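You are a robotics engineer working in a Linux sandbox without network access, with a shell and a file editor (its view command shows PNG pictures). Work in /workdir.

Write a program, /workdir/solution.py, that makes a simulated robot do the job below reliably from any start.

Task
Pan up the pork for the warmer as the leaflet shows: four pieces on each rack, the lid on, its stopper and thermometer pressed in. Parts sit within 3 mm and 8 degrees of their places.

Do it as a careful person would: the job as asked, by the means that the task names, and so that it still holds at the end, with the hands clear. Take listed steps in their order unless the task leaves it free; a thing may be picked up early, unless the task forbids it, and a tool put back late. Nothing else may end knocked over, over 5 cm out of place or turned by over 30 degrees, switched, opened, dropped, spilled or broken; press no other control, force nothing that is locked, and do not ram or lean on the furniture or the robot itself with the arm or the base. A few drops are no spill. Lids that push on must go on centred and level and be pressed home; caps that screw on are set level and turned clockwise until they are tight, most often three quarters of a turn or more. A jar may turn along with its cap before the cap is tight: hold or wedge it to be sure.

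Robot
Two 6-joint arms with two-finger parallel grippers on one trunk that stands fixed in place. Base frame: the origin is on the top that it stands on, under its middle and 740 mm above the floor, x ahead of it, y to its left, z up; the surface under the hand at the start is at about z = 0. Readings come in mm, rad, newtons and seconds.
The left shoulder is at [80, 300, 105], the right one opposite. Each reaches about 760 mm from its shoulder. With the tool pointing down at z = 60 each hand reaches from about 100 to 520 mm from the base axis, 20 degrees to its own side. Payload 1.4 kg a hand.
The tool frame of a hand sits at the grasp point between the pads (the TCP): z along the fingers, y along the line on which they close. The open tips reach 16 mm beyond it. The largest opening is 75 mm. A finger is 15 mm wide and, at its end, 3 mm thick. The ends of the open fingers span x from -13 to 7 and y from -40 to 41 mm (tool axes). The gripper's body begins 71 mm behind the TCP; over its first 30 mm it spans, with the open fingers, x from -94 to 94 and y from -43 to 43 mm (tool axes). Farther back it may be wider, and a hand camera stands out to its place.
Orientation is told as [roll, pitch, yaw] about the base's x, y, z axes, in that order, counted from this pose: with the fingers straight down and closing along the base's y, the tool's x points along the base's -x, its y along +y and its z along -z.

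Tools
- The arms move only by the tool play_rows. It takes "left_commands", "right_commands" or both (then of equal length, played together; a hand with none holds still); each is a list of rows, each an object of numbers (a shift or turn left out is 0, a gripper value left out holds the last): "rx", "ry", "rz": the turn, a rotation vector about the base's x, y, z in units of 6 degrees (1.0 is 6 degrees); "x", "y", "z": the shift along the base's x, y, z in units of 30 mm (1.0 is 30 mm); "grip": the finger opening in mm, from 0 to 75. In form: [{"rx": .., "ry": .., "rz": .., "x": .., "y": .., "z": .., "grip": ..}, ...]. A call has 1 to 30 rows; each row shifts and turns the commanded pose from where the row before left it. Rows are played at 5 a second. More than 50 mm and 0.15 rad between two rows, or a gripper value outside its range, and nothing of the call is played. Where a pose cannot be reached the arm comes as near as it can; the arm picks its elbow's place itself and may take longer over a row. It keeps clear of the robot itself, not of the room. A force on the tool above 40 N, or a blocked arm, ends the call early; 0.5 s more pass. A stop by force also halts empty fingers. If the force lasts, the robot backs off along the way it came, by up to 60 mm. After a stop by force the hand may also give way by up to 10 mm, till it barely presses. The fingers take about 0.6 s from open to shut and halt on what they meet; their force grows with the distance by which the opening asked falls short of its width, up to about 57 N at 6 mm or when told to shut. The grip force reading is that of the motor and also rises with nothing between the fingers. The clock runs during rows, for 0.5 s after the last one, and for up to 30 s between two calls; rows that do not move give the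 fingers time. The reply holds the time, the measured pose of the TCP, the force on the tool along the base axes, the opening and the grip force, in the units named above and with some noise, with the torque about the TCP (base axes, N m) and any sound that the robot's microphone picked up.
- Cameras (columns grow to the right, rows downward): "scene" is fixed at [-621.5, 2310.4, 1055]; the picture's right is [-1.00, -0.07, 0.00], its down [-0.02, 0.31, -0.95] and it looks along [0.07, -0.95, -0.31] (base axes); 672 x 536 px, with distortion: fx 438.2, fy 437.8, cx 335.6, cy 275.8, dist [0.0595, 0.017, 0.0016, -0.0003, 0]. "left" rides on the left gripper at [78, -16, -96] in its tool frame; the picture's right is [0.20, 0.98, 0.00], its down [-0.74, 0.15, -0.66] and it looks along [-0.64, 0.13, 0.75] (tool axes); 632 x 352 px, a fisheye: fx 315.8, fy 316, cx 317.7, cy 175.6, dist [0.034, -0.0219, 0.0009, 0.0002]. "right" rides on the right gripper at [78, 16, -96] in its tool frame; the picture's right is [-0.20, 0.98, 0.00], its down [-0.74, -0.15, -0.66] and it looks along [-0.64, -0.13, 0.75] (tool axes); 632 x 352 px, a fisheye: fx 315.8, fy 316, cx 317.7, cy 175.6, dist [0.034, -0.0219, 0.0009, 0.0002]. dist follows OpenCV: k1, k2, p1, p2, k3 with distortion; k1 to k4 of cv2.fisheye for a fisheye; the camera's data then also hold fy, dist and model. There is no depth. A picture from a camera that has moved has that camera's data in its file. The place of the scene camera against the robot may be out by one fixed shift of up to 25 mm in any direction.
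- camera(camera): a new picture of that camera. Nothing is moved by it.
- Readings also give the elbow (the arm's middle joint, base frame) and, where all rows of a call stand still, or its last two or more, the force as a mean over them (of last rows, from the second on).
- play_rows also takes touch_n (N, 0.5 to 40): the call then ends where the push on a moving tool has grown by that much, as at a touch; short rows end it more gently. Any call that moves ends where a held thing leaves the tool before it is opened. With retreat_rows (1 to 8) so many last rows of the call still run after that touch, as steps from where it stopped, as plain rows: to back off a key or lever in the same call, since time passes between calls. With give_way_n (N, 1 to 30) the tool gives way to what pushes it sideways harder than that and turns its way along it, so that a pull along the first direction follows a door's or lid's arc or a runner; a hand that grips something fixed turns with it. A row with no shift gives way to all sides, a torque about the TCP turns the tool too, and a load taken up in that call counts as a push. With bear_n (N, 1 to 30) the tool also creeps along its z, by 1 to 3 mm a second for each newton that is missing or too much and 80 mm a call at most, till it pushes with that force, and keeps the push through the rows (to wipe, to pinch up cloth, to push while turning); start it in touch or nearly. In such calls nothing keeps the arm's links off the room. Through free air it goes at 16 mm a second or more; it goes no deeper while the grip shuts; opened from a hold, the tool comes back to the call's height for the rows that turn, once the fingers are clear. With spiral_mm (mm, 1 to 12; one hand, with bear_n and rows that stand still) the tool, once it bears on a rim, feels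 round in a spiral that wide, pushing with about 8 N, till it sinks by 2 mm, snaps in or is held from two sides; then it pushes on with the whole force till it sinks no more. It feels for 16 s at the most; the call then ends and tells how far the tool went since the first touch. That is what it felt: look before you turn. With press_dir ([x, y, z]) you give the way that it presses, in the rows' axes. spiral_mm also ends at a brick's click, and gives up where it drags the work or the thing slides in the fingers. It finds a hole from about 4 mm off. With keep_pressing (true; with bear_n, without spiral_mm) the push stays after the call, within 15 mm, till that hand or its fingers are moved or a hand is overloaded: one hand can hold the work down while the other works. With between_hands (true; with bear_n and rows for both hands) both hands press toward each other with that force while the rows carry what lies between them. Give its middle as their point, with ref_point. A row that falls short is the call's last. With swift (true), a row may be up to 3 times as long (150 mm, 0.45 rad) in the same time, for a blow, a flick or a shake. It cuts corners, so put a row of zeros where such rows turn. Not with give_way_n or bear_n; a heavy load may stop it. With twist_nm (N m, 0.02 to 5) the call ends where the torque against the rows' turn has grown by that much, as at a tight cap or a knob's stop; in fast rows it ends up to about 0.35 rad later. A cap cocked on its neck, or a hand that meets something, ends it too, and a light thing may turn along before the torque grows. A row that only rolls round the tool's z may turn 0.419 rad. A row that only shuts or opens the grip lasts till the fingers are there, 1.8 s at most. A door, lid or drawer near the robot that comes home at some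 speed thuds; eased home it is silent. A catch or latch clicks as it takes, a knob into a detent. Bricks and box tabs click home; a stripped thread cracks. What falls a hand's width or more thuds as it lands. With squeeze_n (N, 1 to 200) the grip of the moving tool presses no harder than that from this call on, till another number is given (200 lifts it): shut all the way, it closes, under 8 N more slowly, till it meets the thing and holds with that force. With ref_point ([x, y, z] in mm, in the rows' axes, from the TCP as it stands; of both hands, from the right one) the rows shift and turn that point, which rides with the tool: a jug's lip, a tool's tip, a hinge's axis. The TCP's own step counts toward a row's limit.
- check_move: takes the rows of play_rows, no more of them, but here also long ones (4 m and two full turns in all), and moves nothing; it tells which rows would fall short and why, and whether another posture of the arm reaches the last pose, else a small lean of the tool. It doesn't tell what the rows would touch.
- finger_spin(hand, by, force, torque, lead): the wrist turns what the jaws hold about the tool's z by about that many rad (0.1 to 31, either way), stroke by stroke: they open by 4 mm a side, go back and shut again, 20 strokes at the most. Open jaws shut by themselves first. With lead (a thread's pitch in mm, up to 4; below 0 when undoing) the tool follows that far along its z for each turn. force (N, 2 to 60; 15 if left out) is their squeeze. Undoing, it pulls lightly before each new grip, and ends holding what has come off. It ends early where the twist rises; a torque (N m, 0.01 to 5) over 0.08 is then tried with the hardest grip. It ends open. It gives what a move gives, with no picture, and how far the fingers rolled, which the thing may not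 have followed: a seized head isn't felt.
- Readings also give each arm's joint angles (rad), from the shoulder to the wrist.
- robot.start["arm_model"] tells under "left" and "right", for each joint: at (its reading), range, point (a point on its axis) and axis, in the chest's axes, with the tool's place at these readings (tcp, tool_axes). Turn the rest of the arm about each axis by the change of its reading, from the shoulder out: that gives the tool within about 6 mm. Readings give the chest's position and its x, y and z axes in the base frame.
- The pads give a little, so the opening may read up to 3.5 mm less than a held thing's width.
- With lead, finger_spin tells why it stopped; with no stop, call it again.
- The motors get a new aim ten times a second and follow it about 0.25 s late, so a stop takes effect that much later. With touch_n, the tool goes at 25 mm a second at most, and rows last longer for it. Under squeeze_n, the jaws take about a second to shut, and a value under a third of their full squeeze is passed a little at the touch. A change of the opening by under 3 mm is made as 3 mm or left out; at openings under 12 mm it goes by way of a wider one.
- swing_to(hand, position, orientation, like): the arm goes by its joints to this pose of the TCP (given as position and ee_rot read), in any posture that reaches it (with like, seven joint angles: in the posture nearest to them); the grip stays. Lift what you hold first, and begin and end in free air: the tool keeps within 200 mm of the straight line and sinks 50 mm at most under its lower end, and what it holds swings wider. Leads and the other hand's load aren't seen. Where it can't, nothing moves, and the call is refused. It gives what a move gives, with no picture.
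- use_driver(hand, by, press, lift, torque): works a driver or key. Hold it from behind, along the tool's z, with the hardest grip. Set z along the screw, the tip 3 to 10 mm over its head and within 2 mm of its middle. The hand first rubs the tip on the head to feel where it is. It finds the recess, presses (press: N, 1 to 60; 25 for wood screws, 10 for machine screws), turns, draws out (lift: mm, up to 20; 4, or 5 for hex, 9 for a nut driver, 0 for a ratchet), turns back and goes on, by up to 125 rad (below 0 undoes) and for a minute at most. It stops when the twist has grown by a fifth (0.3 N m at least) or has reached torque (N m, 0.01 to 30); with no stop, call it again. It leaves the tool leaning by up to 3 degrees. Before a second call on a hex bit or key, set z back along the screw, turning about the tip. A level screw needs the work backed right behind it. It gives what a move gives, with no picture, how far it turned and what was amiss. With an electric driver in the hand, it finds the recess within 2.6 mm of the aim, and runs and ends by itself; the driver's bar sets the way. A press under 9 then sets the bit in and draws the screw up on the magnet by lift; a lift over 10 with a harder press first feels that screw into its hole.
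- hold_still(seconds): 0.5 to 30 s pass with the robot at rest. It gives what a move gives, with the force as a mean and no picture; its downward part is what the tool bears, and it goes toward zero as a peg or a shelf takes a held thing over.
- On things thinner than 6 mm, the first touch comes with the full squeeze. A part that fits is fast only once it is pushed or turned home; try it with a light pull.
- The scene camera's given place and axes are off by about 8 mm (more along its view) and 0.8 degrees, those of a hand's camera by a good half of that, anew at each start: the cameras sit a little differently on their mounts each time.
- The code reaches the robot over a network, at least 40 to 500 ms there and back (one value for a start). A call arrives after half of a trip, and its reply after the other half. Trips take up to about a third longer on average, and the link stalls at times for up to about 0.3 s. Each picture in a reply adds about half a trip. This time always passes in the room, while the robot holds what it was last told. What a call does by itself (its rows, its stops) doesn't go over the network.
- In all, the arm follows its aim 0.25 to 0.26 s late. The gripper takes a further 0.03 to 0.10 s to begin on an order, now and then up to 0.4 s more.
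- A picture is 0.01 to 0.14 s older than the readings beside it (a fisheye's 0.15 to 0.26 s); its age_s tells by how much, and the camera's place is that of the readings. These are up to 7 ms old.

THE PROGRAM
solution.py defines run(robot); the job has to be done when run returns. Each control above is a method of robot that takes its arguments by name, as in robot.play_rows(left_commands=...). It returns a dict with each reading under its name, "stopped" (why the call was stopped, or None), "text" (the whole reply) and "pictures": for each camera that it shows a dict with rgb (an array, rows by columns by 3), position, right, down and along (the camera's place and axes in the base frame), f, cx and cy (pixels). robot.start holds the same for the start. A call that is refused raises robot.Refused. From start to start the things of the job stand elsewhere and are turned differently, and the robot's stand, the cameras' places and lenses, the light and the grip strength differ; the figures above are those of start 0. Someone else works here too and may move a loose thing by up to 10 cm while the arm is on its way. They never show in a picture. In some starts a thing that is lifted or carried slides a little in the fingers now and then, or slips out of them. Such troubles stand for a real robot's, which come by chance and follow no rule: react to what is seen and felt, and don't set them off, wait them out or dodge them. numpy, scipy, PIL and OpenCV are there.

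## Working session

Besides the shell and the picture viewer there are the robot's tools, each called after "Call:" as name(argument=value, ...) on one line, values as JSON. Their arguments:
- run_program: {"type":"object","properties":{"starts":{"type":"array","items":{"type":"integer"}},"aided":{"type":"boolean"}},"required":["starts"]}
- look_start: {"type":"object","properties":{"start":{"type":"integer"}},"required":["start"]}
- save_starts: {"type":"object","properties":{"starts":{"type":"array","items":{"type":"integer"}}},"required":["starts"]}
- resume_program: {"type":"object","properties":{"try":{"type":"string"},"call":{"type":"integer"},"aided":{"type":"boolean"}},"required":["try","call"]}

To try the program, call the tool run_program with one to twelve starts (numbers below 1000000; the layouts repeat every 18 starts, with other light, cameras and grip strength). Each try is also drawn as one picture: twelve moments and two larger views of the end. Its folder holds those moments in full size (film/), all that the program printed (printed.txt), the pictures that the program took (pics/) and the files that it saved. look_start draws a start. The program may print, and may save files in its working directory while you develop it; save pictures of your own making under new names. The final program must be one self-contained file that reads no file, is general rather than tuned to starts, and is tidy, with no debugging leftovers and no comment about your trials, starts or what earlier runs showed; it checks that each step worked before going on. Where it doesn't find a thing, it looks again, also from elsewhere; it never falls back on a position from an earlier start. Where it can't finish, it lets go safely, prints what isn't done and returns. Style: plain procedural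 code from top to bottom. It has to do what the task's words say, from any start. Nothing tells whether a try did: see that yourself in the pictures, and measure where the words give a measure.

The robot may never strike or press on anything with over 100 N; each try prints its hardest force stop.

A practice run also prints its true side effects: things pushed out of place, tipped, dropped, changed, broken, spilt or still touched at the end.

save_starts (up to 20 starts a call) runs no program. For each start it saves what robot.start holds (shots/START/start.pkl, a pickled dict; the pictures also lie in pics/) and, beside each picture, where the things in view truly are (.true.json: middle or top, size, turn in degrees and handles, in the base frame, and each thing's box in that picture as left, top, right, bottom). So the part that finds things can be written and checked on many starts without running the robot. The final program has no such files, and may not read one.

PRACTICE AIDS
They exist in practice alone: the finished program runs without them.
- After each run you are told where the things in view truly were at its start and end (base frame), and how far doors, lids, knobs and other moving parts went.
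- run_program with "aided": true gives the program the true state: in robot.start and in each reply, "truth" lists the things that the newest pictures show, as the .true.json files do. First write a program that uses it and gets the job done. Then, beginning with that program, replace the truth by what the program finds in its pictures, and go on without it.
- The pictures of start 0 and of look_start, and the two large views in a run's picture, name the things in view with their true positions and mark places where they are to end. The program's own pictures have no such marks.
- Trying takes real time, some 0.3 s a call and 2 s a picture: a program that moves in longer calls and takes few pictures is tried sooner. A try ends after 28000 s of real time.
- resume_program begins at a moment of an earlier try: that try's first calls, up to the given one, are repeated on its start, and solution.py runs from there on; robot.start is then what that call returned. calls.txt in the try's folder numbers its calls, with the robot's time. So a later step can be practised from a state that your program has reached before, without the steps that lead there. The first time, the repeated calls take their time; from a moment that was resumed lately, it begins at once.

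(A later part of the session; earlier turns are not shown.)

```bash
cd /workdir; wc -l src/*.py; ls dev; ls; cat dev/mk.sh
```

```text
   179 src/a_base.py
   140 src/b_models.py
   169 src/c_fit.py
    72 src/d_search.py
   276 src/e_filter.py
   143 src/f_find.py
    61 src/f_roll.py
   122 src/g_space.py
   134 src/h_move.py
   253 src/i_look.py
   236 src/j_plan.py
   204 src/k_handle.py
    96 src/l_job.py
  2085 total
a1.py
a2.py
a3.py
a4.py
a5.py
a6.py
a7.py
a8.py
a9.py
acc.py
b1.py
b2.py
ba.pkl
ba.py
c1.py
cal_start11.pkl
cal_start4.pkl
cam.py
cv1.py
d1.py
d10.py
d11.py
d12.py
d13.py
d2.py
d3.py
d4.py
d5.py
d6.py
d7.py
d8.py
d9.py
data.py
e1.py
e2.py
e3.py
e4.py
e5.py
e6.py
e7.py
e8.py
ed.py
f1.py
f2.py
f3.py
f4.py
fr1.py
fr2.py
fr3.py
fr4.py
g1.py
g2.py
g3.py
g4.py
g5.py
geo.py
h.py
h2.py
items.py
k1.py
k10.py
k2.py
k3.py
k4.py
k5.py
k6.py
k7.py
k8.py
k9.py
kin.py
layouts.py
lcal.pkl
lcal.py
lcal2.pkl
lcal2.py
leaf.py
lfit.py
lfit2.py
lib.py
logs.py
m.py
mk.sh
mont.py
mount.py
moves.py
mt2.py
n1.py
n2.py
n3.py
o1.py
p1.py
p2.py
p3.py
p4.py
p5.py
pinch.npy
q1.py
q2.py
q3.py
q4.py
q5.py
q6.py
q7.py
q8.py
r.py
s1.py
s2.py
sc1.py
sc2.py
sets.pkl
sets.py
shim.py
snap.py
sum.py
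sv.py
sv2.py
sv3.py
sv4.py
t.py
t1.py
t10.py
t2.py
t3.py
t4.py
t5.py
t6.py
t7.py
t8.py
t9.py
th1.py
th2.py
tr.py
tr1.py
u1.py
u2.py
u3.py
u4.py
u5.py
u6.py
u7.py
u8.py
u9.py
v.py
views.pkl
w1.py
w2.py
w3.py
w4.py
w5.py
w6.py
w7.py
w8.py
ws.py
xlib.py
z.py
dev
pics
runs
shots
solution.py
src
start0
v
#!/bin/bash
# [MODE=x] mk.sh [run call] : development build;  mk.sh final : clean build
cd /workdir
cat src/[a-y]_*.py > solution.py
[ "$1" = final ] && exit
cat dev/shim.py >> solution.py
[ -n "$1" ] && sed -i "s|^_RESUME = None|_RESUME = ('/workdir/runs/$1', $2)|" solution.py
[ -n "$CAP" ] && sed -i "s|^_CAP = .*|_CAP = $CAP|" solution.py
[ -n "$MODE" ] && sed -i "s|^_MODE = None|_MODE = '$MODE'|" solution.py
python3 -c "import solution"
```

```bash
cd /workdir; cat src/a_base.py src/b_models.py src/c_fit.py
```

```text
"""Pan up the pork: two racks with four pieces each, then the lid, its stopper and its thermometer.

Lengths are in mm and poses are 4 x 4 matrices in the frame of the table.  The hand cameras fit
models of the parts; one Kalman filter holds the poses of the parts and the errors of both arms.
"""
import re
from contextlib import suppress
from itertools import chain, islice, product

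import cv2
import numpy as np
from scipy.sparse.csgraph import dijkstra
from scipy.spatial.transform import Rotation


class Record:
    """A bag of named values."""

    def __init__(self, **values):
        vars(self).update(values)


class Setback(Exception):
    """A step went wrong in a way that a fresh look and another try may mend."""


# ------------------------------------------------------------------ poses

UP = np.array([0.0, 0.0, 1.0])
DEG = np.pi / 180


def shift(x=0.0, y=0.0, z=0.0):
    pose = np.eye(4)
    pose[:3, 3] = x, y, z
    return pose


def turn(axis, angle):
    """Rotation about axis 0, 1 or 2; an array of angles gives a stack of poses."""
    angle = np.asarray(angle, float)
    pose = np.zeros(angle.shape + (4, 4))
    i, j = (axis + 1) % 3, (axis + 2) % 3
    pose[..., axis, axis] = pose[..., 3, 3] = 1
    pose[..., i, i] = pose[..., j, j] = np.cos(angle)
    pose[..., j, i] = np.sin(angle)
    pose[..., i, j] = -np.sin(angle)
    return pose


def inverse(pose):
    return np.linalg.inv(pose)


def carry(pose, points):
    return points @ np.swapaxes(pose[..., :3, :3], -1, -2) + pose[..., None, :3, 3]


def nudge(pose, step):
    """Shift a pose by step[:3] and turn it about its own origin by the rotation vector step[3:]."""
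    moved = pose.copy()
    moved[:3, :3] = cv2.Rodrigues(np.array(step[3:], float))[0] @ pose[:3, :3]
    moved[:3, 3] += step[:3]
    return moved


def difference(pose, origin):
    """The step that nudges origin to pose."""
    rotation = Rotation.from_matrix(pose[:3, :3] @ origin[:3, :3].T)
    return np.r_[pose[:3, 3] - origin[:3, 3], rotation.as_rotvec()]


def heading(pose):
    return np.arctan2(pose[1, 0], pose[0, 0])


def length(vectors):
    return np.sqrt(np.sum(np.square(vectors), axis=-1))


def unit(vectors):
    return vectors / (length(vectors)[..., None] + 1e-9)


# ------------------------------------------------------------------ arms

SIDE = {"left": 1.0, "right": -1.0}
JOINT_LOW = np.array([-2.583, -1.536, 0.40, -1.536, 0.25, -2.059])
JOINT_HIGH = np.array([3.019, 2.059, 3.054, 1.536, 2.89, 2.059])
UPPER_ARM, FOREARM, ELBOW_BEND = 264.0, np.hypot(60, 245), np.arctan2(60, 245)
TCP_FROM_WRIST = np.array([44.0, 0.0, 166.3])
FINGERS_DOWN = turn(1, np.pi)


def mount(hand):
    return shift(60, 300 * SIDE[hand], 105)


def links(hand, joints):
    """Frames of the six links and of the tool, for one set of joint angles or a stack of them."""
    side, q = SIDE[hand], np.moveaxis(np.asarray(joints, float), -1, 0)
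    frames = [mount(hand) @ turn(2, -side * q[0])]
    for step in (shift(20) @ turn(1, q[1]), shift(z=UPPER_ARM) @ turn(1, q[2]),
                 shift(-60, 0, 245) @ turn(1, q[3]), shift(z=74) @ turn(0, side * (np.pi / 2 - q[4])),
                 turn(2, -side * q[5]), shift(*TCP_FROM_WRIST)):
        frames.append(frames[-1] @ step)
    return np.stack(frames, -3)


def solve_joints(hand, tool):
    """Joint angles for tool poses; NaN where the wrist is out of reach."""
    side = SIDE[hand]
    wrist = tool[..., :3, 3] - tool[..., :3, :3] @ TCP_FROM_WRIST - mount(hand)[:3, 3]
    azimuth = np.arctan2(wrist[..., 1], wrist[..., 0])
    local = turn(2, -azimuth) @ tool
    pitch = np.arctan2(local[..., 0, 2], local[..., 2, 2]) % (2 * np.pi)
    swing = np.arcsin(np.clip(-local[..., 1, 2], -1, 1))
    rest = turn(0, -swing) @ turn(1, -pitch) @ local
    out = np.hypot(wrist[..., 0], wrist[..., 1]) - 20 - 74 * np.sin(pitch)
    rise = wrist[..., 2] - 74 * np.cos(pitch)
    cosine = (out ** 2 + rise ** 2 - UPPER_ARM ** 2 - FOREARM ** 2) / (2 * UPPER_ARM * FOREARM)
    bend = np.arccos(np.where(np.abs(cosine) < 1, cosine, np.nan))
    shoulder = np.arctan2(out, rise) - np.arctan2(FOREARM * np.sin(bend), UPPER_ARM + FOREARM * np.cos(bend))
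    elbow = bend + ELBOW_BEND
    return np.stack([-side * azimuth, shoulder, elbow, pitch - shoulder - elbow, np.pi / 2 - side * swing,
                     -side * np.arctan2(rest[..., 1, 0], rest[..., 0, 0])], -1)


def joint_room(joints):
    """Angle left to the nearest joint limit; negative where there is no solution."""
    return np.nan_to_num(np.minimum(joints - JOINT_LOW, JOINT_HIGH - joints).min(-1), nan=-1.0)


def joint_axes(hand, frames):
    side = SIDE[hand]
    return np.stack([frames[..., link, :3, axis] * sign for link, (axis, sign) in
                     enumerate([(2, -side), (1, 1), (1, 1), (1, 1), (0, -side), (2, -side)])], -2)


def weight_torques(hand, frames, load=0.0):
    """Torque in N m that the arm's own weight and a load in kg put on each joint."""
    origins = frames[..., :3, 3]
    along = frames[..., 6, :3, 2]
    masses = [(1, 1.47, (origins[..., 1, :] + origins[..., 2, :]) / 2),
              (2, 0.98, (origins[..., 2, :] + origins[..., 3, :]) / 2),
              (3, 0.46, (origins[..., 3, :] + origins[..., 4, :]) / 2),
              (4, 0.35, origins[..., 4, :] + 10 * along),
              (5, 0.60, origins[..., 4, :] + 80 * along), (5, load, origins[..., 6, :])]
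    axes, torques = joint_axes(hand, frames), np.zeros(frames.shape[:-3] + (6,))
    for link, mass, centre in masses:
        lever = centre[..., None, :] - origins[..., :link + 1, :]
        torques[..., :link + 1] += 9.81e-3 * mass * (lever[..., 0] * axes[..., :link + 1, 1]
                                                     - lever[..., 1] * axes[..., :link + 1, 0])
    return torques


# ------------------------------------------------------------------ cameras

FOCAL, CENTRE = np.array([315.8, 316.0]), np.array([317.7, 175.6])
DISTORTION = (0.034, -0.0219, 0.0009, 0.0002)
WIDTH, HEIGHT = 632, 352


def camera_mount(hand):
    side = SIDE[hand]
    axes = [[0.2028 * side, 0.9792, 0], [-0.7386, 0.1529 * side, -0.6566], [-0.643, 0.1332 * side, 0.7542]]
    pose = shift(78, -16.2 * side, -96.3)
    pose[:3, :3] = Rotation.from_matrix(np.transpose(axes)).as_matrix()
    return pose


def project(points):
    """Pixels of points given in the frame of a hand camera."""
    radius = np.hypot(points[..., 0], points[..., 1]) + 1e-9
    angle = np.minimum(np.arctan2(radius, points[..., 2]), 1.5)
    bent = angle * np.polyval(DISTORTION[::-1] + (1.0,), angle ** 2)
    return CENTRE + FOCAL * points[..., :2] * (bent / radius)[..., None]


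# ------------------------------------------------------------------ models of the things

GREY, MEAT, RED, BLUE, MOTTLE = range(5)


def strip(corners, spacing, radius=0.0, bright=0, face=(0, 0), up=UP, channel=GREY):
    """Edge samples along a polyline.

    A row holds the point, the tangent, the brighter side, the direction that it shows to, the radius
    if it is a bright bar, and the picture channel.  Sides count outward from a counterclockwise loop.
    """
    corners = np.array(corners, float)
    steps = np.diff(corners, axis=0)
    ends = np.r_[0, np.cumsum(length(steps))]
    count = max(round(ends[-1] / spacing), 1)
    places = (np.arange(count) + 0.5) * ends[-1] / count
    index = np.searchsorted(ends, places) - 1
    tangents = unit(steps[index])
    outward = unit(np.cross(tangents, up))
    return np.column_stack([corners[index] + (places - ends[index])[:, None] * tangents, tangents, bright * outward,
                            face[0] * outward + face[1] * np.array(up), np.full(count, radius), np.full(count, channel)])


def loop(half_x, half_y, corner, z, x=0.0, y=0.0):
    """A closed counterclockwise rectangle with round corners."""
    arcs = []
    for quarter, signs in enumerate([(1, 1), (-1, 1), (-1, -1), (1, -1)]):
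        angles = (quarter + np.linspace(0, 1, 7)) * np.pi / 2
        centre = np.multiply(signs, (half_x - corner, half_y - corner)) + (x, y)
        arcs.append(np.c_[centre + corner * np.c_[np.cos(angles), np.sin(angles)], np.full(7, z)])
    return np.vstack(arcs + [arcs[0][:1]])


def ring(radius, z, x=0.0, y=0.0):
    return loop(radius, radius, radius, z, x, y)


def slab(half_x, half_y, corner, low, high, x=0.0, y=0.0, wall=np.inf):
    """An upright solid over a rounded rectangle; hollow if a wall thickness is given."""
    return np.array([x, y, (low + high) / 2, half_x - corner, half_y - corner, (high - low) / 2, corner, wall])


def distance_to(solids, points, beyond):
    """Signed distance from points to the nearest of the (pose, slabs) solids, exact up to beyond."""
    flat = points.reshape(-1, 3)
    nearest = np.full(len(flat), beyond + 1.0)
    for pose, slabs in solids:
        local = (flat - pose[:3, 3]) @ pose[:3, :3]
        size = slabs[:, 3:6] + slabs[:, 6:7] * [1, 1, 0] + beyond
        close = np.all((local > (slabs[:, :3] - size).min(0)) & (local < (slabs[:, :3] + size).max(0)), 1)
        if close.any():
            x, y, z = np.moveaxis(np.abs(local[close, None] - slabs[:, :3]) - slabs[:, 3:6], -1, 0)
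            side = np.hypot(np.maximum(x, 0), np.maximum(y, 0)) + np.minimum(np.maximum(x, y), 0) - slabs[:, 6]
            side = np.maximum(side, -side - slabs[:, 7])
            gap = np.hypot(np.maximum(side, 0), np.maximum(z, 0)) + np.minimum(np.maximum(side, z), 0)
            nearest[close] = np.minimum(nearest[close], gap.min(1))
    return nearest.reshape(points.shape[:-1])


def model(name, slabs, edges=(), bodies=(), **options):
    """A kind of thing; its origin lies on the surface that it stands on.

    slabs fill its volume, edges are its visible lines, and bodies are convex parts known by their outline.
    sketch, if given, stands in for both in the search.  twins are the moves after which it looks much the same.
    """
    traits = dict(channel=GREY, roughness=0.3, spacing=3.0, needed=0.45, period=np.pi, opaque=True, mass=0.02,
                  sketch=[], twins=[])
    return Record(name=name, slabs=np.array(slabs), edges=np.vstack([np.zeros((0, 14)), *edges]), bodies=list(bodies),
                  **{**traits, **options})


def rack_model(name, deck, half_width):
    """Wires along x at the height deck, raised cross bars, a tab in the middle and four legs."""
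    bars = (-133.6, -73.5, 73.5, 133.6)
    edges = [strip([(-128, y, deck), (128, y, deck)], 8 if abs(y) == 60 else 24, 1.2) for y in range(-60, 61, 12)]
    edges += [strip([(x, -56, deck + 6.9), (x, 56, deck + 6.9)], 4, 1.5) for x in bars]
    edges += [strip([(0, -22, deck + 32.3), (0, 22, deck + 32.3)], 4, 2)]
    slabs = [slab(136, 62, 0, deck - 2, deck + 1.5), slab(2, 25, 0, deck, deck + 33)]
    slabs += [slab(1.5, 62, 0, deck, deck + 8.5, x) for x in bars]
    slabs += [slab(2, 2, 0, 0, deck, x, y) for x in (-116, 116) for y in (2 - half_width, half_width - 2)]
    return model(name, slabs, edges, mass=0.15, twins=[shift(y=12 * wires) for wires in (-3, -2, -1, 1, 2, 3)])


def lathe(*profile):
    """Corners of a round convex body from (radius, z) pairs."""
    return np.vstack([ring(radius, z) for radius, z in profile])


def skin(profile, spacing):
    """Samples all over a loaf that is given by the half length, half width and height of its contours."""
    parts = []
    for low, high in zip(profile, profile[1:]):
        _, out, up = high - low
        count = round(np.hypot(out, up) / spacing)
        for x, y, z in low + np.outer(np.arange(count) + 0.5, high - low) / count:
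            parts.append(strip(loop(x, y, y, z), spacing, face=unit(np.array([up, -out]))))
    return np.vstack(parts)


PAN_FLOOR, LOW_DECK, TALL_DECK, GRATE_TOP = 4.0, 7.9, 60.4, 18.0
GROMMET_X, GROMMET_Z, HANDLE_Z = 73.5, 78.5, 105.0
PORK_BOX, PORK_AXIS = np.array([104.0, 46.0]), 21.0
PORK_PROFILE = np.array([(30, 1, 0), (41, 12, 0.3), (46, 17, 2.5), (50.3, 19.5, 10), (50.4, 20.5, 20), (44, 17.5, 32),
                         (33, 10.5, 38.6), (23, 0.5, 40)])
PAN = model("pan", [slab(158, 92, 39, 55, 60, wall=9), slab(151, 86, 34, 0, 55, wall=5), slab(145, 80, 30, 0, PAN_FLOOR)],
            [strip(loop(149.3, 83, 31, 59.8), 7, bright=1), strip(loop(157.6, 91.9, 39.7, 59.3), 7),
             strip(loop(146.6, 81.4, 29.6, 2.2), 7, bright=1, face=(1, -0.25))], needed=0.4)
LOW_RACK = rack_model("low rack", LOW_DECK, 62.5)
TALL_RACK = rack_model("tall rack", TALL_DECK, 76)
LID = model("lid", [slab(157, 91, 39, 0, 8), slab(148, 82, 30, 8, 40), slab(145, 79, 27, 40, 68), slab(137, 71, 20, 68, 76),
                    slab(40, 6, 6, 99, 112), slab(6, 6, 6, 76, 99, -34), slab(6, 6, 6, 76, 99, 34)],
            [strip([(-24, 0, HANDLE_Z), (24, 0, HANDLE_Z)], 3, 6)]
            + [strip(ring(8, 80.2, x), 3, bright=-1, face=(1, 0.1)) for x in (-34, 34)]
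            + [strip(ring(radius, z, side * GROMMET_X), spacing, bright=bright) for side, radius, z, spacing, bright in
               ((-1, 11.3, GROMMET_Z, 3, -1), (-1, 6, 77.2, 2.4, 1), (1, 9.1, GROMMET_Z, 3, -1), (1, 2.6, 77.2, 1.6, 1))],
            [loop(157, 91.2, 39.5, 5.5),
             np.vstack([loop(144.6 + more, 78.7 + more, 27 + more, z) for more, z in ((3.9, 7), (0, 59), (-2.8, 65.7), (-14, 74.7))])],
            sketch=[strip(loop(157, 91.2, 39.5, 5.5), 16), strip(loop(142, 76, 24, 66), 24), strip([(-30, 0, HANDLE_Z), (30, 0, HANDLE_Z)], 2, 6)]
            + [strip(ring(10, GROMMET_Z, x), 3, bright=-1) for x in (-GROMMET_X, GROMMET_X)], 
            twins=[turn(2, np.pi)], spacing=7.0, needed=0.4, mass=0.45)
GRATE = model("grate", [slab(152, 140, 8, 0, 13.5), slab(149, 128, 0, 13.5, GRATE_TOP)],
              [strip([(-146, y, 17), (146, y, 17)], 20, 1.5) for y in np.linspace(-126.4, 126.4, 15)]
              + [strip(loop(151, 137.4, 4, 11.4), 8)], needed=0.35, opaque=False)
PORK = model("pork", [slab(50, 21.5, 20, 0, 28), slab(44, 16, 15, 28, 40)],
             bodies=[np.vstack([loop(x, y, y, z) for x, y, z in PORK_PROFILE[2:-1]])], skin=skin(PORK_PROFILE, 2.5),
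             channel=MEAT, roughness=2.0, spacing=4.0, needed=0.4, mass=0.1)
STOPPER = model("stopper", [slab(5.3, 5.3, 5.3, 0, 8), slab(13, 13, 13, 8, 12), slab(8.5, 8.5, 8.5, 12, 28.5)],
                bodies=[lathe((4.7, 0), (5.4, 1), (5.4, 7.9)), lathe((13, 7.9), (13, 10.9), (7.7, 13)),
                        lathe((7.7, 13), (8.7, 25.9), (7.3, 27.9))], channel=RED, spacing=1.5, period=0.0)
THERMOMETER = model("thermometer", [slab(2.2, 2.2, 2.2, 0, 21.5), slab(7.5, 7.5, 7.5, 21.5, 25.5), slab(21, 21, 21, 25.5, 38)],
                    [strip(ring(19.1, 37.7), 1.2, bright=-1, face=(-1, 0.2)), strip(ring(21, 35.6), 2.5, bright=-1, face=(1, -0.5))],
                    [lathe((2.2, 0), (2.2, 22)), lathe((7.5, 21.5), (7.5, 26)), lathe((19.7, 25.5), (21, 27.6), (21, 35.5), (19.1, 37.7))],
                    spacing=5.0, period=0.0)
HOLDER = model("holder", [slab(60, 22, 0, 0, 30), slab(81, 11, 0, 0, 5)],
               bodies=[np.vstack([loop(58.5, 20.5, 0, z) for z in (0, 30)])], channel=BLUE, roughness=1.0, needed=0.35)
LEAFLET = model("leaflet", [slab(212, 96 - z / 4, 0, z, z + 45, y=z / 4) for z in range(0, 265, 45)],
                [strip([(-210, -94, 3), (210, -94, 3), (210, 42, 265), (-210, 42, 265), (-210, -94, 3)], 12,
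                       bright=-1, up=(0, -0.89, 0.46))], roughness=2.0, needed=0.35, period=2 * np.pi)


# ------------------------------------------------------------------ fitting a model to a picture

NEAR = np.array([5, 5, 7, 2 * DEG, 2 * DEG, 3 * DEG])


def carry_edges(pose, edges):
    directions = edges[:, 3:12].reshape(-1, 3, 3) @ pose[:3, :3].T
    return np.hstack([carry(pose, edges[:, :3]), directions.reshape(-1, 9), edges[:, 12:]])


def edges_of(kind, pose, camera):
    """The model's edges in the table frame, with the outline that its round bodies show to this camera."""
    return carry_edges(pose, np.vstack([kind.edges] + outline(kind, (inverse(pose) @ camera)[:3, 3])))


def outline(kind, eye):
    """Edge samples round the union of the model's convex bodies, as seen from eye."""
    ahead = unit(-eye)
    across = unit(np.cross(ahead, np.eye(3)[np.argmin(np.abs(ahead))]))
    plane = np.stack([across, np.cross(ahead, across)], 1)
    rims = []
    for body in kind.bodies:
        depths = (body - eye) @ ahead / length(eye)
        flat = np.float32((body - eye) @ plane / depths[:, None])
        order = cv2.convexHull(flat, returnPoints=False)[:, 0]
        order = np.r_[order, order[0]]
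        rims.append((flat[order], depths[order]))
    parts = []
    for flat, depths in rims:
        part = strip(flat @ plane.T, kind.spacing, bright=0 if kind.channel == GREY else -1, up=ahead, channel=kind.channel)
        ends = np.r_[0, np.cumsum(length(np.diff(flat, axis=0)))]
        depth = np.interp((np.arange(len(part)) + 0.5) * ends[-1] / len(part), ends, depths)
        clear = np.ones(len(part), bool)
        for other, _ in rims:
            if other is not flat:
                clear &= [cv2.pointPolygonTest(other, point, True) < -0.3 for point in (part[:, :3] @ plane).tolist()]
        part[:, :3] = eye + (part[:, :3] - eye) * depth[:, None]
        parts.append(part[clear])
    return parts


def sample(image, pixels):
    flat = np.float32(pixels).reshape(len(pixels), -1, 2)
    return cv2.remap(image, flat, None, cv2.INTER_LINEAR, borderMode=cv2.BORDER_REPLICATE).reshape(pixels.shape[:-1])


def in_picture(view, points):
    """Which points lie in the part of the picture that the fingers leave free."""
    pixels = project(carry(inverse(view.camera), points))
    inside = np.all((pixels > 0) & (pixels < [WIDTH - 1, HEIGHT - 1]), -1)
    columns, rows = np.moveaxis(np.where(inside[..., None], pixels, 0).round().astype(int), -1, 0)
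    return inside & view.free[rows, columns]


def facing(view, edges):
    back = unit(view.camera[:3, 3] - edges[:, :3])
    return (np.sum(back * edges[:, 9:12], 1) >= 0) & (length(np.cross(back, edges[:, 3:6])) > 0.2)


def in_sight(view, edges, screens=(), backdrops=()):
    """Which edge samples face the camera, lie in the picture, are behind no screen and before no backdrop."""
    back = view.camera[:3, 3] - edges[:, :3]
    seen = facing(view, edges) & in_picture(view, edges[:, :3])
    for solids, steps in ((screens, np.r_[0, np.geomspace(4, 260, 24)]), (backdrops, -np.arange(5, 200, 12))):
        if len(solids) and seen.any():
            steps = np.minimum(steps, length(back[seen])[:, None] - 30)
            rays = edges[seen, None, :3] + steps[..., None] * unit(back[seen])[:, None]
            seen[seen] = distance_to(solids, rays, 1).min(1) > 1
    return seen


def profiles(view, edges, centre, reach):
    """How strongly each edge shows at half-pixel steps across it, and how a change of pose moves it."""
    into_camera = inverse(view.camera)
    points = edges[:, :3]
    pixels = project(carry(into_camera, points))
    slopes = np.stack([project(carry(into_camera, points + step)) - pixels for step in np.eye(3)], 1)
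    along = unit(np.einsum("ni,nij->nj", edges[:, 3:6], slopes))
    across = along[:, ::-1] * [1, -1]
    gradient = np.einsum("nij,nj->ni", slopes, across)
    offsets = np.arange(-reach, reach + 0.1, 0.5)
    is_bar = edges[:, 12] > 0
    half_width = np.where(is_bar, np.maximum(length(gradient) * edges[:, 12], 0.9), 0)
    sides = np.stack([-half_width + 0.8, -half_width - 0.8, half_width + 0.8, half_width - 0.8], 1)
    spots = (pixels[:, None, None, None] + (sides[:, :, None] + offsets)[..., None, None] * across[:, None, None, None]
             + np.array([-1.5, 0, 1.5])[:, None] * along[:, None, None, None])
    values = np.zeros(spots.shape[:3])
    for channel in np.unique(edges[:, 13]).astype(int):
        chosen = edges[:, 13] == channel
        values[chosen] = sample(view.images[channel], spots[chosen]).mean(-1)
    rise, fall = values[:, 0] - values[:, 1], values[:, 3] - values[:, 2]
    sign = np.sign(np.sum(gradient * edges[:, 6:9], 1))[:, None]
    strength = np.where(is_bar[:, None], (rise + fall) / 2 - np.abs(rise - fall) / 4,
                        np.where(sign == 0, np.abs(rise), rise * sign))
    return strength, np.hstack([gradient, np.cross(points - centre, gradient)])


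def peaks(strength):
    """Offsets in pixels and weights of the local maxima of each profile."""
    before, here, after = strength[:, :-2], strength[:, 1:-1], strength[:, 2:]
    is_peak = (here >= before) & (here > after) & (here > 0.025)
    offsets = (np.arange(here.shape[1]) - (here.shape[1] - 1) / 2) / 2
    offsets = offsets + 0.25 * (before - after) / np.minimum(before - 2 * here + after, -1e-6)
    return np.where(is_peak, offsets, 0), np.where(is_peak, np.tanh(here / 0.12), 0)


def best_guess(strength, jacobian, spread):
    """The change of pose, drawn from its spread, that puts the most samples on edges."""
    random = np.random.default_rng(0)
    root, rows = np.linalg.cholesky(spread), np.arange(len(strength))
    response = np.float32(np.pad(np.tanh(np.maximum(strength, 0) / 0.15), ((0, 0), (1, 1))))
    middle = response.shape[1] // 2
    chosen = np.zeros((1, 6))
    for size, count in ((1.1, 1500), (0.45, 60), (0.2, 50), (0.08, 40)):
        smooth = cv2.GaussianBlur(response, (0, 1), max(size * middle / 16, 1), sigmaY=0.01)
        draws = np.vstack([chosen, (chosen + size * random.normal(size=(count, len(chosen), 6))).reshape(-1, 6)])
        columns = np.clip(np.rint(2 * draws @ (jacobian @ root).T).astype(int) + middle, 0, 2 * middle)
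        scores = smooth[rows, columns].mean(1) - 0.002 * length(draws) ** 2
        chosen = draws[np.argsort(-scores)[:10]]
    return root @ chosen[0]


def fit(view, kind, expected, spread, hidden_by=(), start=None):
    """Fit a model near its expected pose, or near start; gives the pose, its spread and how well it matched.

    score is the part of the visible edges that was found beyond chance, share the part that was visible.
    """
    pose, firmness = expected if start is None else start, np.linalg.inv(spread)
    for stage, width in enumerate((0, 1.5, 1.0, 0.7)):
        edges = edges_of(kind, pose, view.camera)
        if stage < 2 or kind.bodies:
            seen = in_sight(view, edges, *hidden_by)
        if seen.sum() < 12:
            return Record(pose=expected, score=0.0, share=0.0, surprise=0.0)
        share, edges = seen.sum() / max(facing(view, edges).sum(), seen.sum()), edges[seen]
        if stage == 0:
            jacobian = profiles(view, edges, pose[:3, 3], 0)[1]
            near = spread if start is None else np.linalg.inv(firmness + np.diag(NEAR ** -2.0))
            reach = np.ceil(min(3 * np.percentile(np.sqrt(np.sum(jacobian @ near * jacobian, 1)), 80), 30))
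            if reach > 3:
                pose = nudge(pose, best_guess(*profiles(view, edges, pose[:3, 3], reach), near))
            continue
        slack = np.hypot(1, kind.roughness * FOCAL[0] / np.median(length(edges[:, :3] - view.camera[:3, 3])))
        width *= slack
        reach = np.ceil(5 * width)
        strength, jacobian = profiles(view, edges, pose[:3, 3], reach)
        offsets, weights = peaks(strength)
        so_far, step = difference(pose, expected), np.zeros(6)
        for _ in range(4):
            belief = weights * np.exp(-0.5 * ((offsets - (jacobian @ step)[:, None]) / width) ** 2)
            total = belief.sum(1)
            trust = total / (total + 0.15) / slack ** 2
            target = np.sum(belief * offsets, 1) / (total + 1e-9)
            information = firmness + jacobian.T @ (jacobian * trust[:, None])
            step = np.linalg.solve(information, jacobian.T @ (trust * target) - firmness @ so_far)
        pose = nudge(pose, step)
    chance = min(weights.sum(1).mean() * 1.25 * width / (reach - 0.5), 0.8)
    step = difference(pose, expected)
    return Record(pose=pose, spread=np.linalg.inv(information), step=step, surprise=step @ firmness @ step,
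                  score=(belief.max(1).mean() - chance) / (1 - chance), share=share, edges=edges, found=belief.max(1))


def best_twin(view, kind, pose, hidden_by):
    """Of a pose and those in which the thing looks much the same, the move to the one that matches best, and its fit."""
    moves = [np.eye(4), *kind.twins]
    fits = [fit(view, kind, pose @ move, np.diag(NEAR / 5) ** 2, hidden_by) for move in moves]
    return max(zip(moves, fits), key=lambda pair: pair[1].score * pair[1].share ** 0.1)
```

```bash
cd /workdir; cat src/d_search.py src/e_filter.py
```

```text
# ------------------------------------------------------------------ searching a picture

CELL, MARGIN = 6.0, 40
DIRECTIONS = np.arange(12) * np.pi / 12


def ground(centre, radius, z, cell):
    """A level square grid of points, indexed by x and then by y."""
    steps = np.arange(-radius, radius, cell) + cell / 2
    x, y = np.meshgrid(centre[0] + steps, centre[1] + steps, indexing="ij")
    return np.stack([x, y, np.full_like(x, z)], -1)


def edge_maps(view, channel, centre, radius, z):
    """Per direction and per cell of a level plane: how clearly a step up, a step down, a bar or any step shows."""
    points = ground(centre, radius, z, CELL / 2)
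    seen = in_picture(view, points) & (length(points - view.camera[:3, 3]) < 750)
    flat = sample(view.images[channel], project(carry(inverse(view.camera), points)))
    dx, dy, dxx, dyy, dxy = (cv2.Sobel(flat, -1, in_y, in_x, scale=0.25)
                             for in_x, in_y in ((1, 0), (0, 1), (2, 0), (0, 2), (1, 1)))
    slope, twist = np.hypot(dx, dy) + 1e-6, np.hypot(dxx - dyy, 2 * dxy) + 1e-6
    step_size = np.tanh(slope / 0.15) * seen
    bar_size = np.tanh(np.maximum(twist - dxx - dyy, 0) / 0.4) * seen
    maps = []
    for angle in np.float32(DIRECTIONS):
        cosine = (dx * np.cos(angle) + dy * np.sin(angle)) / slope
        double = ((dyy - dxx) * np.cos(2 * angle) - 2 * dxy * np.sin(2 * angle)) / twist
        layers = [size * np.maximum(1 - (1 - agreement) / fade, 0) for size, agreement, fade in
                  ((step_size, cosine, 0.1), (step_size, -cosine, 0.1), (bar_size, double, 0.4))]
        maps.append([cv2.dilate(layer, np.ones((4, 4)))[1::2, 1::2] for layer in layers])
    maps = np.array(maps)
    maps = np.concatenate([maps, maps[:, :2].max(1, keepdims=True)], 1)
    return np.int8(100 * (maps - 0.6 * maps.mean(0)))


def template(kind, rest):
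    """About a hundred edge samples that show from anywhere above a thing."""
    if kind.sketch and rest[2, 2] > 0.99:
        return np.vstack(kind.sketch) + np.eye(14)[2] * rest[2, 3]
    edges = edges_of(kind, rest, shift(z=2000))
    if kind.bodies:
        edges[len(kind.edges):, 2] = edges[len(kind.edges):, 2].mean()
    edges = edges[edges[:, 11] >= 0]
    return edges[::max(len(edges) // 110, 1)]


def search(view, kind, rest, centre, radius, count, cache):
    """The turns and level shifts of the pose rest, within radius of centre, that best explain a picture."""
    size = 2 * round(radius / CELL)
    edges = template(kind, rest)
    levels = [(kind.channel, z) for z in np.round(edges[:, 2] / 16 + 0.01) * 16]
    for channel, z in set(levels) - set(cache):
        cache[channel, z] = edge_maps(view, channel, centre, (size / 2 + MARGIN) * CELL, z)
    normals = np.cross(edges[:, 3:6], UP)
    polarity = np.sign(np.sum(normals * edges[:, 6:9], 1))
    yaws = np.arange(0, (kind.period if rest[2, 2] > 0.99 else 2 * np.pi) + 0.01, 4 * DEG)
    scores = np.zeros((len(yaws), size, size), np.int16)
    for score, yaw in zip(scores, yaws):
        cells = np.rint(carry(turn(2, yaw), edges[:, :3])[:, :2] / CELL).astype(int) + MARGIN
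        facing = np.rint((np.arctan2(normals[:, 1], normals[:, 0]) + yaw + np.pi * (polarity < 0)) * 12 / np.pi) % 24
        layers = np.where(edges[:, 12] > 0, 2, np.where(polarity == 0, 3, facing // 12))
        for (i, j), level, direction, layer in zip(cells.tolist(), levels, (facing % 12).astype(int), layers.astype(int)):
            score += cache[level][direction, layer, i:i + size, j:j + size]
    best, best_yaw, poses = scores.max(0), yaws[scores.argmax(0)], []
    while len(poses) < count and best.max() > 15 * len(edges):
        i, j = np.unravel_index(best.argmax(), best.shape)
        x, y = centre[:2] + (np.array([i, j]) - size / 2 + 0.5) * CELL
        poses.append(shift(x, y) @ turn(2, best_yaw[i, j]) @ rest)
        best[max(i - 4, 0):i + 5, max(j - 4, 0):j + 5] = 0
    return poses


# ------------------------------------------------------------------ the estimate of arms and things

# An arm's errors: joint offsets, joint give per N m, a drift that fades with posture, and its mount.
OFFSETS, GIVE, DRIFT, BASE = slice(0, 6), slice(6, 12), slice(12, 18), slice(18, 24)
USUAL_ERRORS = np.r_[np.r_[np.zeros(6), 0, 0.06, 0, 0.15, 0.75, 0, np.zeros(6)] * DEG, 2.8, 0, -1, 0, -0.87 * DEG, 0]
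ERROR_SIZES = np.r_[np.r_[0.6, 0.6, 0.7, 2.7, 1.8, 2.7, 0.001, 0.03, 0.03, 0.2, 0.25, 0.3,
                          0.1, 0.08, 0.1, 0.15, 0.15, 0.15] * DEG, 11, 4, 4, np.array([0.3, 0.55, 0.1]) * DEG]
BACKLASH = np.array([0.14, 0, 0, 0, 0.04, 0.04]) * DEG
MOUNT_SIZES = np.array([6, 5, 6, 0.5 * DEG, 0.5 * DEG, 0.5 * DEG])


def new_world(robot):
    arms = {hand: Record(hand=hand, errors=USUAL_ERRORS.copy(), slot=slice(24 * index, 24 * index + 24),
                         camera=camera_mount(hand), mount_spread=np.diag(MOUNT_SIZES ** 2), mounted=False, held=None,
                         joints=np.zeros(6), last_look=np.zeros(6), slack=np.zeros(6), failures=[])
            for index, hand in enumerate(SIDE)}
    world = Record(robot=robot, arms=arms, things=[], spread=np.diag(np.tile(ERROR_SIZES, 2) ** 2),
                   unexplored=[], random=np.random.default_rng(0))
    note(world, robot.start)
    return world


def note(world, reply):
    """Take in the readings of a reply."""
    for hand, arm in world.arms.items():
        joints = np.delete(reply[hand + "_joint angles"], 2)
        arm.slack = np.clip(arm.slack - (joints - arm.joints), -BACKLASH, BACKLASH)
        arm.joints, arm.opening = joints, reply[hand + "_grip_width"]
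        if arm.held:
            move(world, arm.held, tool_pose(arm) @ arm.held.grip)
    return reply


def riders(world, thing):
    """The things that have been put on or into this one."""
    direct = [other for other in world.things if other.place and other.place.parent is thing]
    return direct + [rider for other in direct for rider in riders(world, other)]


def move(world, thing, pose):
    """Give a thing a new pose; what it carries goes along."""
    change = pose @ inverse(thing.pose)
    for moved in [thing, *riders(world, thing)]:
        moved.pose = change @ moved.pose


def joint_errors(arm, joints, load=None):
    load = (arm.held.kind.mass if arm.held else 0.0) if load is None else load
    return arm.errors[OFFSETS] + arm.errors[DRIFT] + arm.errors[GIVE] * weight_torques(arm.hand, links(arm.hand, joints), load)


def mount_error(arm):
    return nudge(mount(arm.hand), arm.errors[BASE]) @ inverse(mount(arm.hand))


def true_links(arm, joints):
    """Where the links truly are at these joint readings."""
    return mount_error(arm) @ links(arm.hand, joints + joint_errors(arm, joints))


def tool_pose(arm):
    return true_links(arm, arm.joints + arm.slack)[6]


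def joints_for(arm, tool):
    """The joint readings at which the tool truly has this pose."""
    joints = solve_joints(arm.hand, inverse(mount_error(arm)) @ tool)
    return joints - joint_errors(arm, joints)


def turned_spread(pose, sizes):
    """The spread in table axes of errors whose sizes are given along the pose's heading."""
    axes = np.kron(np.eye(2), turn(2, heading(pose))[:3, :3])
    return axes @ np.diag(np.square(sizes)) @ axes.T


def add_thing(world, kind):
    count = len(world.spread)
    world.spread = np.pad(world.spread, (0, 6))
    world.things.append(Record(kind=kind, slot=slice(count, count + 6), pose=None, place=None, seen=False, checked=False,
                               covered=False, snapped=False, corrections=0,
                               odds=np.float64(ROLLS == 0), outline_odds=1.0, lay=np.full(3, np.inf)))
    return world.things[-1]


def forget(world, thing, pose, sizes):
    """Start a thing's estimate anew at this pose."""
    thing.pose, thing.checked = pose, False
    world.spread[thing.slot] = world.spread[:, thing.slot] = 0
    world.spread[thing.slot, thing.slot] = turned_spread(pose, sizes)


def loosen(world, thing, sizes):
    world.spread[thing.slot, thing.slot] += turned_spread(thing.pose, sizes)


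def solids(things):
    return [(thing.pose, thing.kind.slabs) for thing in things if thing.pose is not None]


def blinds(world, thing):
    """The solids that may hide a thing, and those against which its outline would not show."""
    others = [other for other in world.things if other is not thing]
    return (solids(other for other in others if other.kind.opaque),
            solids(other for other in others if other.kind.channel == thing.kind.channel != GREY))


def aim(world, view):
    """Bring a view's camera pose up to date; the drift of other postures is forgotten on the way."""
    arm = view.arm
    kept = np.exp(-length(view.joints - arm.last_look) / 1.2)
    arm.last_look = view.joints
    arm.errors[DRIFT] *= kept
    index = np.arange(arm.slot.start, arm.slot.stop)[DRIFT]
    world.spread[index] *= kept
    world.spread[:, index] *= kept
    world.spread[index, index] += (1 - kept ** 2) * ERROR_SIZES[DRIFT] ** 2
    view.camera = true_links(arm, view.joints)[6] @ arm.camera


def arm_effect(world, arm, joints, point):
    """How the errors of the estimate shift and turn a point that rides with the hand."""
    frames = true_links(arm, joints)
    axes = joint_axes(arm.hand, frames)
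    by_joint = np.hstack([np.cross(axes, point - frames[:6, :3, 3]), axes]).T
    by_mount = np.eye(6)
    by_mount[:3, 3:] = np.cross(np.eye(3), point - mount(arm.hand)[:3, 3]).T
    effect = np.zeros((6, len(world.spread)))
    effect[:, arm.slot] = np.hstack([by_joint, by_joint * weight_torques(arm.hand, frames), by_joint, by_mount])
    return effect


def is_exact(kind):
    """Whether a model is so true to its thing that any view of it tells where it is."""
    return kind.roughness < 1


def fit_noise(kind, ray):
    """What a fit to one picture may be off by, for the model is not exact; most of it along the ray."""
    span = length(kind.slabs[:, 3:5] + kind.slabs[:, 6:7]).max()
    error = kind.roughness / 1.5 + length(ray) / 1500
    noise = np.diag(np.square([error] * 3 + [2 * error / span] * 2 + [error / span]))
    noise[:3, :3] += np.outer(ray, ray) * (error / span) ** 2
    return noise


def absorb(world, effect, spread, step, new_spread):
    """Kalman update: a quantity that was expected with this spread has moved by step and has new_spread."""
    gain = np.linalg.solve(spread, effect @ world.spread).T
    change = gain @ step
    world.spread -= gain @ (spread - new_spread) @ gain.T
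    world.spread = (world.spread + world.spread.T) / 2
    for arm in world.arms.values():
        arm.errors = arm.errors + change[arm.slot]
    for thing in world.things:
        if thing.pose is not None:
            thing.pose = nudge(thing.pose, change[thing.slot])


def examine(world, view, thing, start=None):
    """Fit a thing where it is expected."""
    aim(world, view)
    centre = thing.pose[:3, 3]
    effect = -arm_effect(world, view.arm, view.joints, centre)
    effect[:, thing.slot] = np.eye(6)
    spread = effect @ world.spread @ effect.T + fit_noise(thing.kind, centre - view.camera[:3, 3])
    found = fit(view, thing.kind, thing.pose, spread, blinds(world, thing), start)
    found.good = found.score > thing.kind.needed and found.share > 0.15 and found.surprise < 28
    found.effect, found.prior = effect, spread
    return found


def observe(world, view, thing, start=None):
    """Fit a thing where it is expected and, if it is there, learn from the fit."""
    found = examine(world, view, thing, start)
    if found.good:
        absorb(world, found.effect, found.prior, found.step, found.spread)
    return found


def measure_pork(world, view, thing):
    """Fit the box that all pieces fill, whatever their shape, to the sides of one and to its end under the camera."""
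    aim(world, view)
    grid = ground((0, 0), 64, 18, 0.5)[:, 68:-68]
    meat = sample(view.images[MEAT], project(carry(inverse(view.camera) @ thing.pose, grid))) > 0.5
    labels = cv2.connectedComponents(cv2.morphologyEx(np.uint8(meat), cv2.MORPH_OPEN, np.ones((5, 5))))[1]
    spots = grid[labels == np.bincount(labels[labels > 0], minlength=2).argmax()][:, :2]
    if len(spots) < 100:
        return
    note_outline(thing, spots)
    eye = (inverse(thing.pose) @ view.camera)[:3, 3]
    end = np.array([np.sign(eye[0]), 0])
    centre = (spots.min(0) + spots.max(0)) / 2 + end * (np.ptp(spots, axis=0) - PORK_BOX) / 2
    parallax = 6 * (eye[:2] - end * PORK_BOX / 2) / eye[2]
    excess = np.maximum(np.abs(np.ptp(spots, axis=0) - PORK_BOX) - (3, 1), 0)
    effect = -arm_effect(world, view.arm, view.joints, thing.pose[:3, 3])
    effect[:, thing.slot] = np.eye(6)
    effect = thing.pose[:3, :2].T @ effect[:3]
    spread = effect @ world.spread @ effect.T + np.diag(0.8 ** 2 + parallax ** 2 + (excess / 2) ** 2 + (excess / 3) ** 4)
    absorb(world, effect, spread, centre, np.zeros((2, 2)))


def remember(world):
    return world.spread.copy(), [(item, vars(item).copy()) for item in [*world.arms.values(), *world.things]]


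def recall(world, memory):
    world.spread = memory[0].copy()
    for item, fields in memory[1]:
        vars(item).update(fields)


# ------------------------------------------------------------------ pictures

FINGER = np.array([(6.7, 0, 16), (6.7, 2.6, 16), (-5.5, 0, 16), (-5.5, 2.6, 16),
                   (6.7, 0, -10.4), (6.7, 7.5, -10.4), (-27, 0, -10.4), (-27, 7.5, -10.4),
                   (6.7, 2, -53.3), (6.7, 25.5, -53.3), (-64, 2, -53.3), (-64, 25.5, -53.3),
                   (6.7, 2, -72), (6.7, 25.5, -72), (-64, 2, -72), (-64, 25.5, -72)])


def free_pixels(arm):
    """The part of the picture that the gripper does not cover."""
    free = np.ones((HEIGHT, WIDTH), np.uint8)
    parts = [FINGER[rows] * [1, side, 1] + [0, side * arm.opening / 2, 0]
             for side in (1, -1) for rows in (slice(0, 8), slice(4, 16))]
    shares = np.linspace(0, 1, 5)[:, None, None, None]
    for corners in parts + [loop(45, 48, 0, -60, -38)[::7], loop(45, 48, 0, -75, -38)[::7]]:
        dense = (shares * corners + (1 - shares) * corners[:, None]).reshape(-1, 3)
        cv2.fillConvexPoly(free, cv2.convexHull(project(carry(inverse(arm.camera), dense)).astype(np.int32)), 0)
    return cv2.erode(free, np.ones((9, 9)), borderValue=0) > 0


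def blur(image, sigma):
    return cv2.GaussianBlur(np.float32(image), (0, 0), sigma)


def spread_out(image, size):
    return cv2.dilate(image, np.ones((size, size)))


def channels(rgb):
    """Local contrast, three cuts of a redness that is blind to grey, brass and colour cast, and a mottle without glints."""
    grey, smooth = blur(rgb.mean(2), 0.5) + 12, blur(rgb, 0.7)
    redness = np.log(smooth + 12) @ np.float32([1, -1.6, 0.6])
    cast = np.median(redness[np.abs(redness - np.percentile(redness[::5], 30)) < 0.1])
    redness -= cast
    meat = blur(cv2.medianBlur(4 * np.clip(redness, 0.08, 0.24), 5), 0.7)
    red = np.maximum(smooth @ np.float32([np.exp(-cast), -1.6, 0.6]), 0)
    red *= spread_out(np.clip(4 * redness - 1.4, 0, 1), 9) / np.maximum(blur(spread_out(red, 15), 5), 15)
    mottle = np.log(np.maximum(rgb @ np.array([1, 0, -0.7]), 0) + 15)
    return [grey / blur(grey, 12), meat, red, np.clip(-3 * redness, 0.1, 0.7), blur(mottle, 1.5) - blur(mottle, 10)]


def take_view(world, arm):
    rgb = world.robot.camera(camera=arm.hand)["pictures"][arm.hand]["rgb"]
    view = Record(arm=arm, joints=arm.joints + arm.slack, free=free_pixels(arm), images=channels(rgb))
    aim(world, view)
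    return view


def find_camera_mount(arm, view):
    """Correct the camera's place on the hand from the edges of the open fingers."""
    edges = []
    for side in (1, -1):
        corners = FINGER * [1, side, 1] + [0, side * arm.opening / 2, 0]
        far_edge = [(-5.6, side * arm.opening / 2, 15.3), (-48, side * (arm.opening / 2 + 2.2), -34.6)]
        edges += [strip(corners[[0, 1, 5, 9]], 2, bright=-side, up=(1, 0, 0)), strip(far_edge, 3, bright=side, up=(1, 0, 0))]
    on_hand = Record(camera=arm.camera, images=view.images, free=np.indices((HEIGHT, WIDTH))[0] < 295)
    starts = [None] if arm.mounted else [shift(*arm.camera[:3, :3] @ step) for step in product((-6, 6), (-6, 6), (-20, -10, 0, 10, 20))]
    found = max((fit(on_hand, model("fingers", [], edges), np.eye(4), arm.mount_spread, start=start) for start in starts),
                key=lambda found: found.score)
    if found.score > 0.55 and found.surprise < 28:
        arm.camera, arm.mounted = inverse(found.pose) @ arm.camera, True
        arm.mount_spread = found.spread + np.diag((MOUNT_SIZES / 30) ** 2)
```

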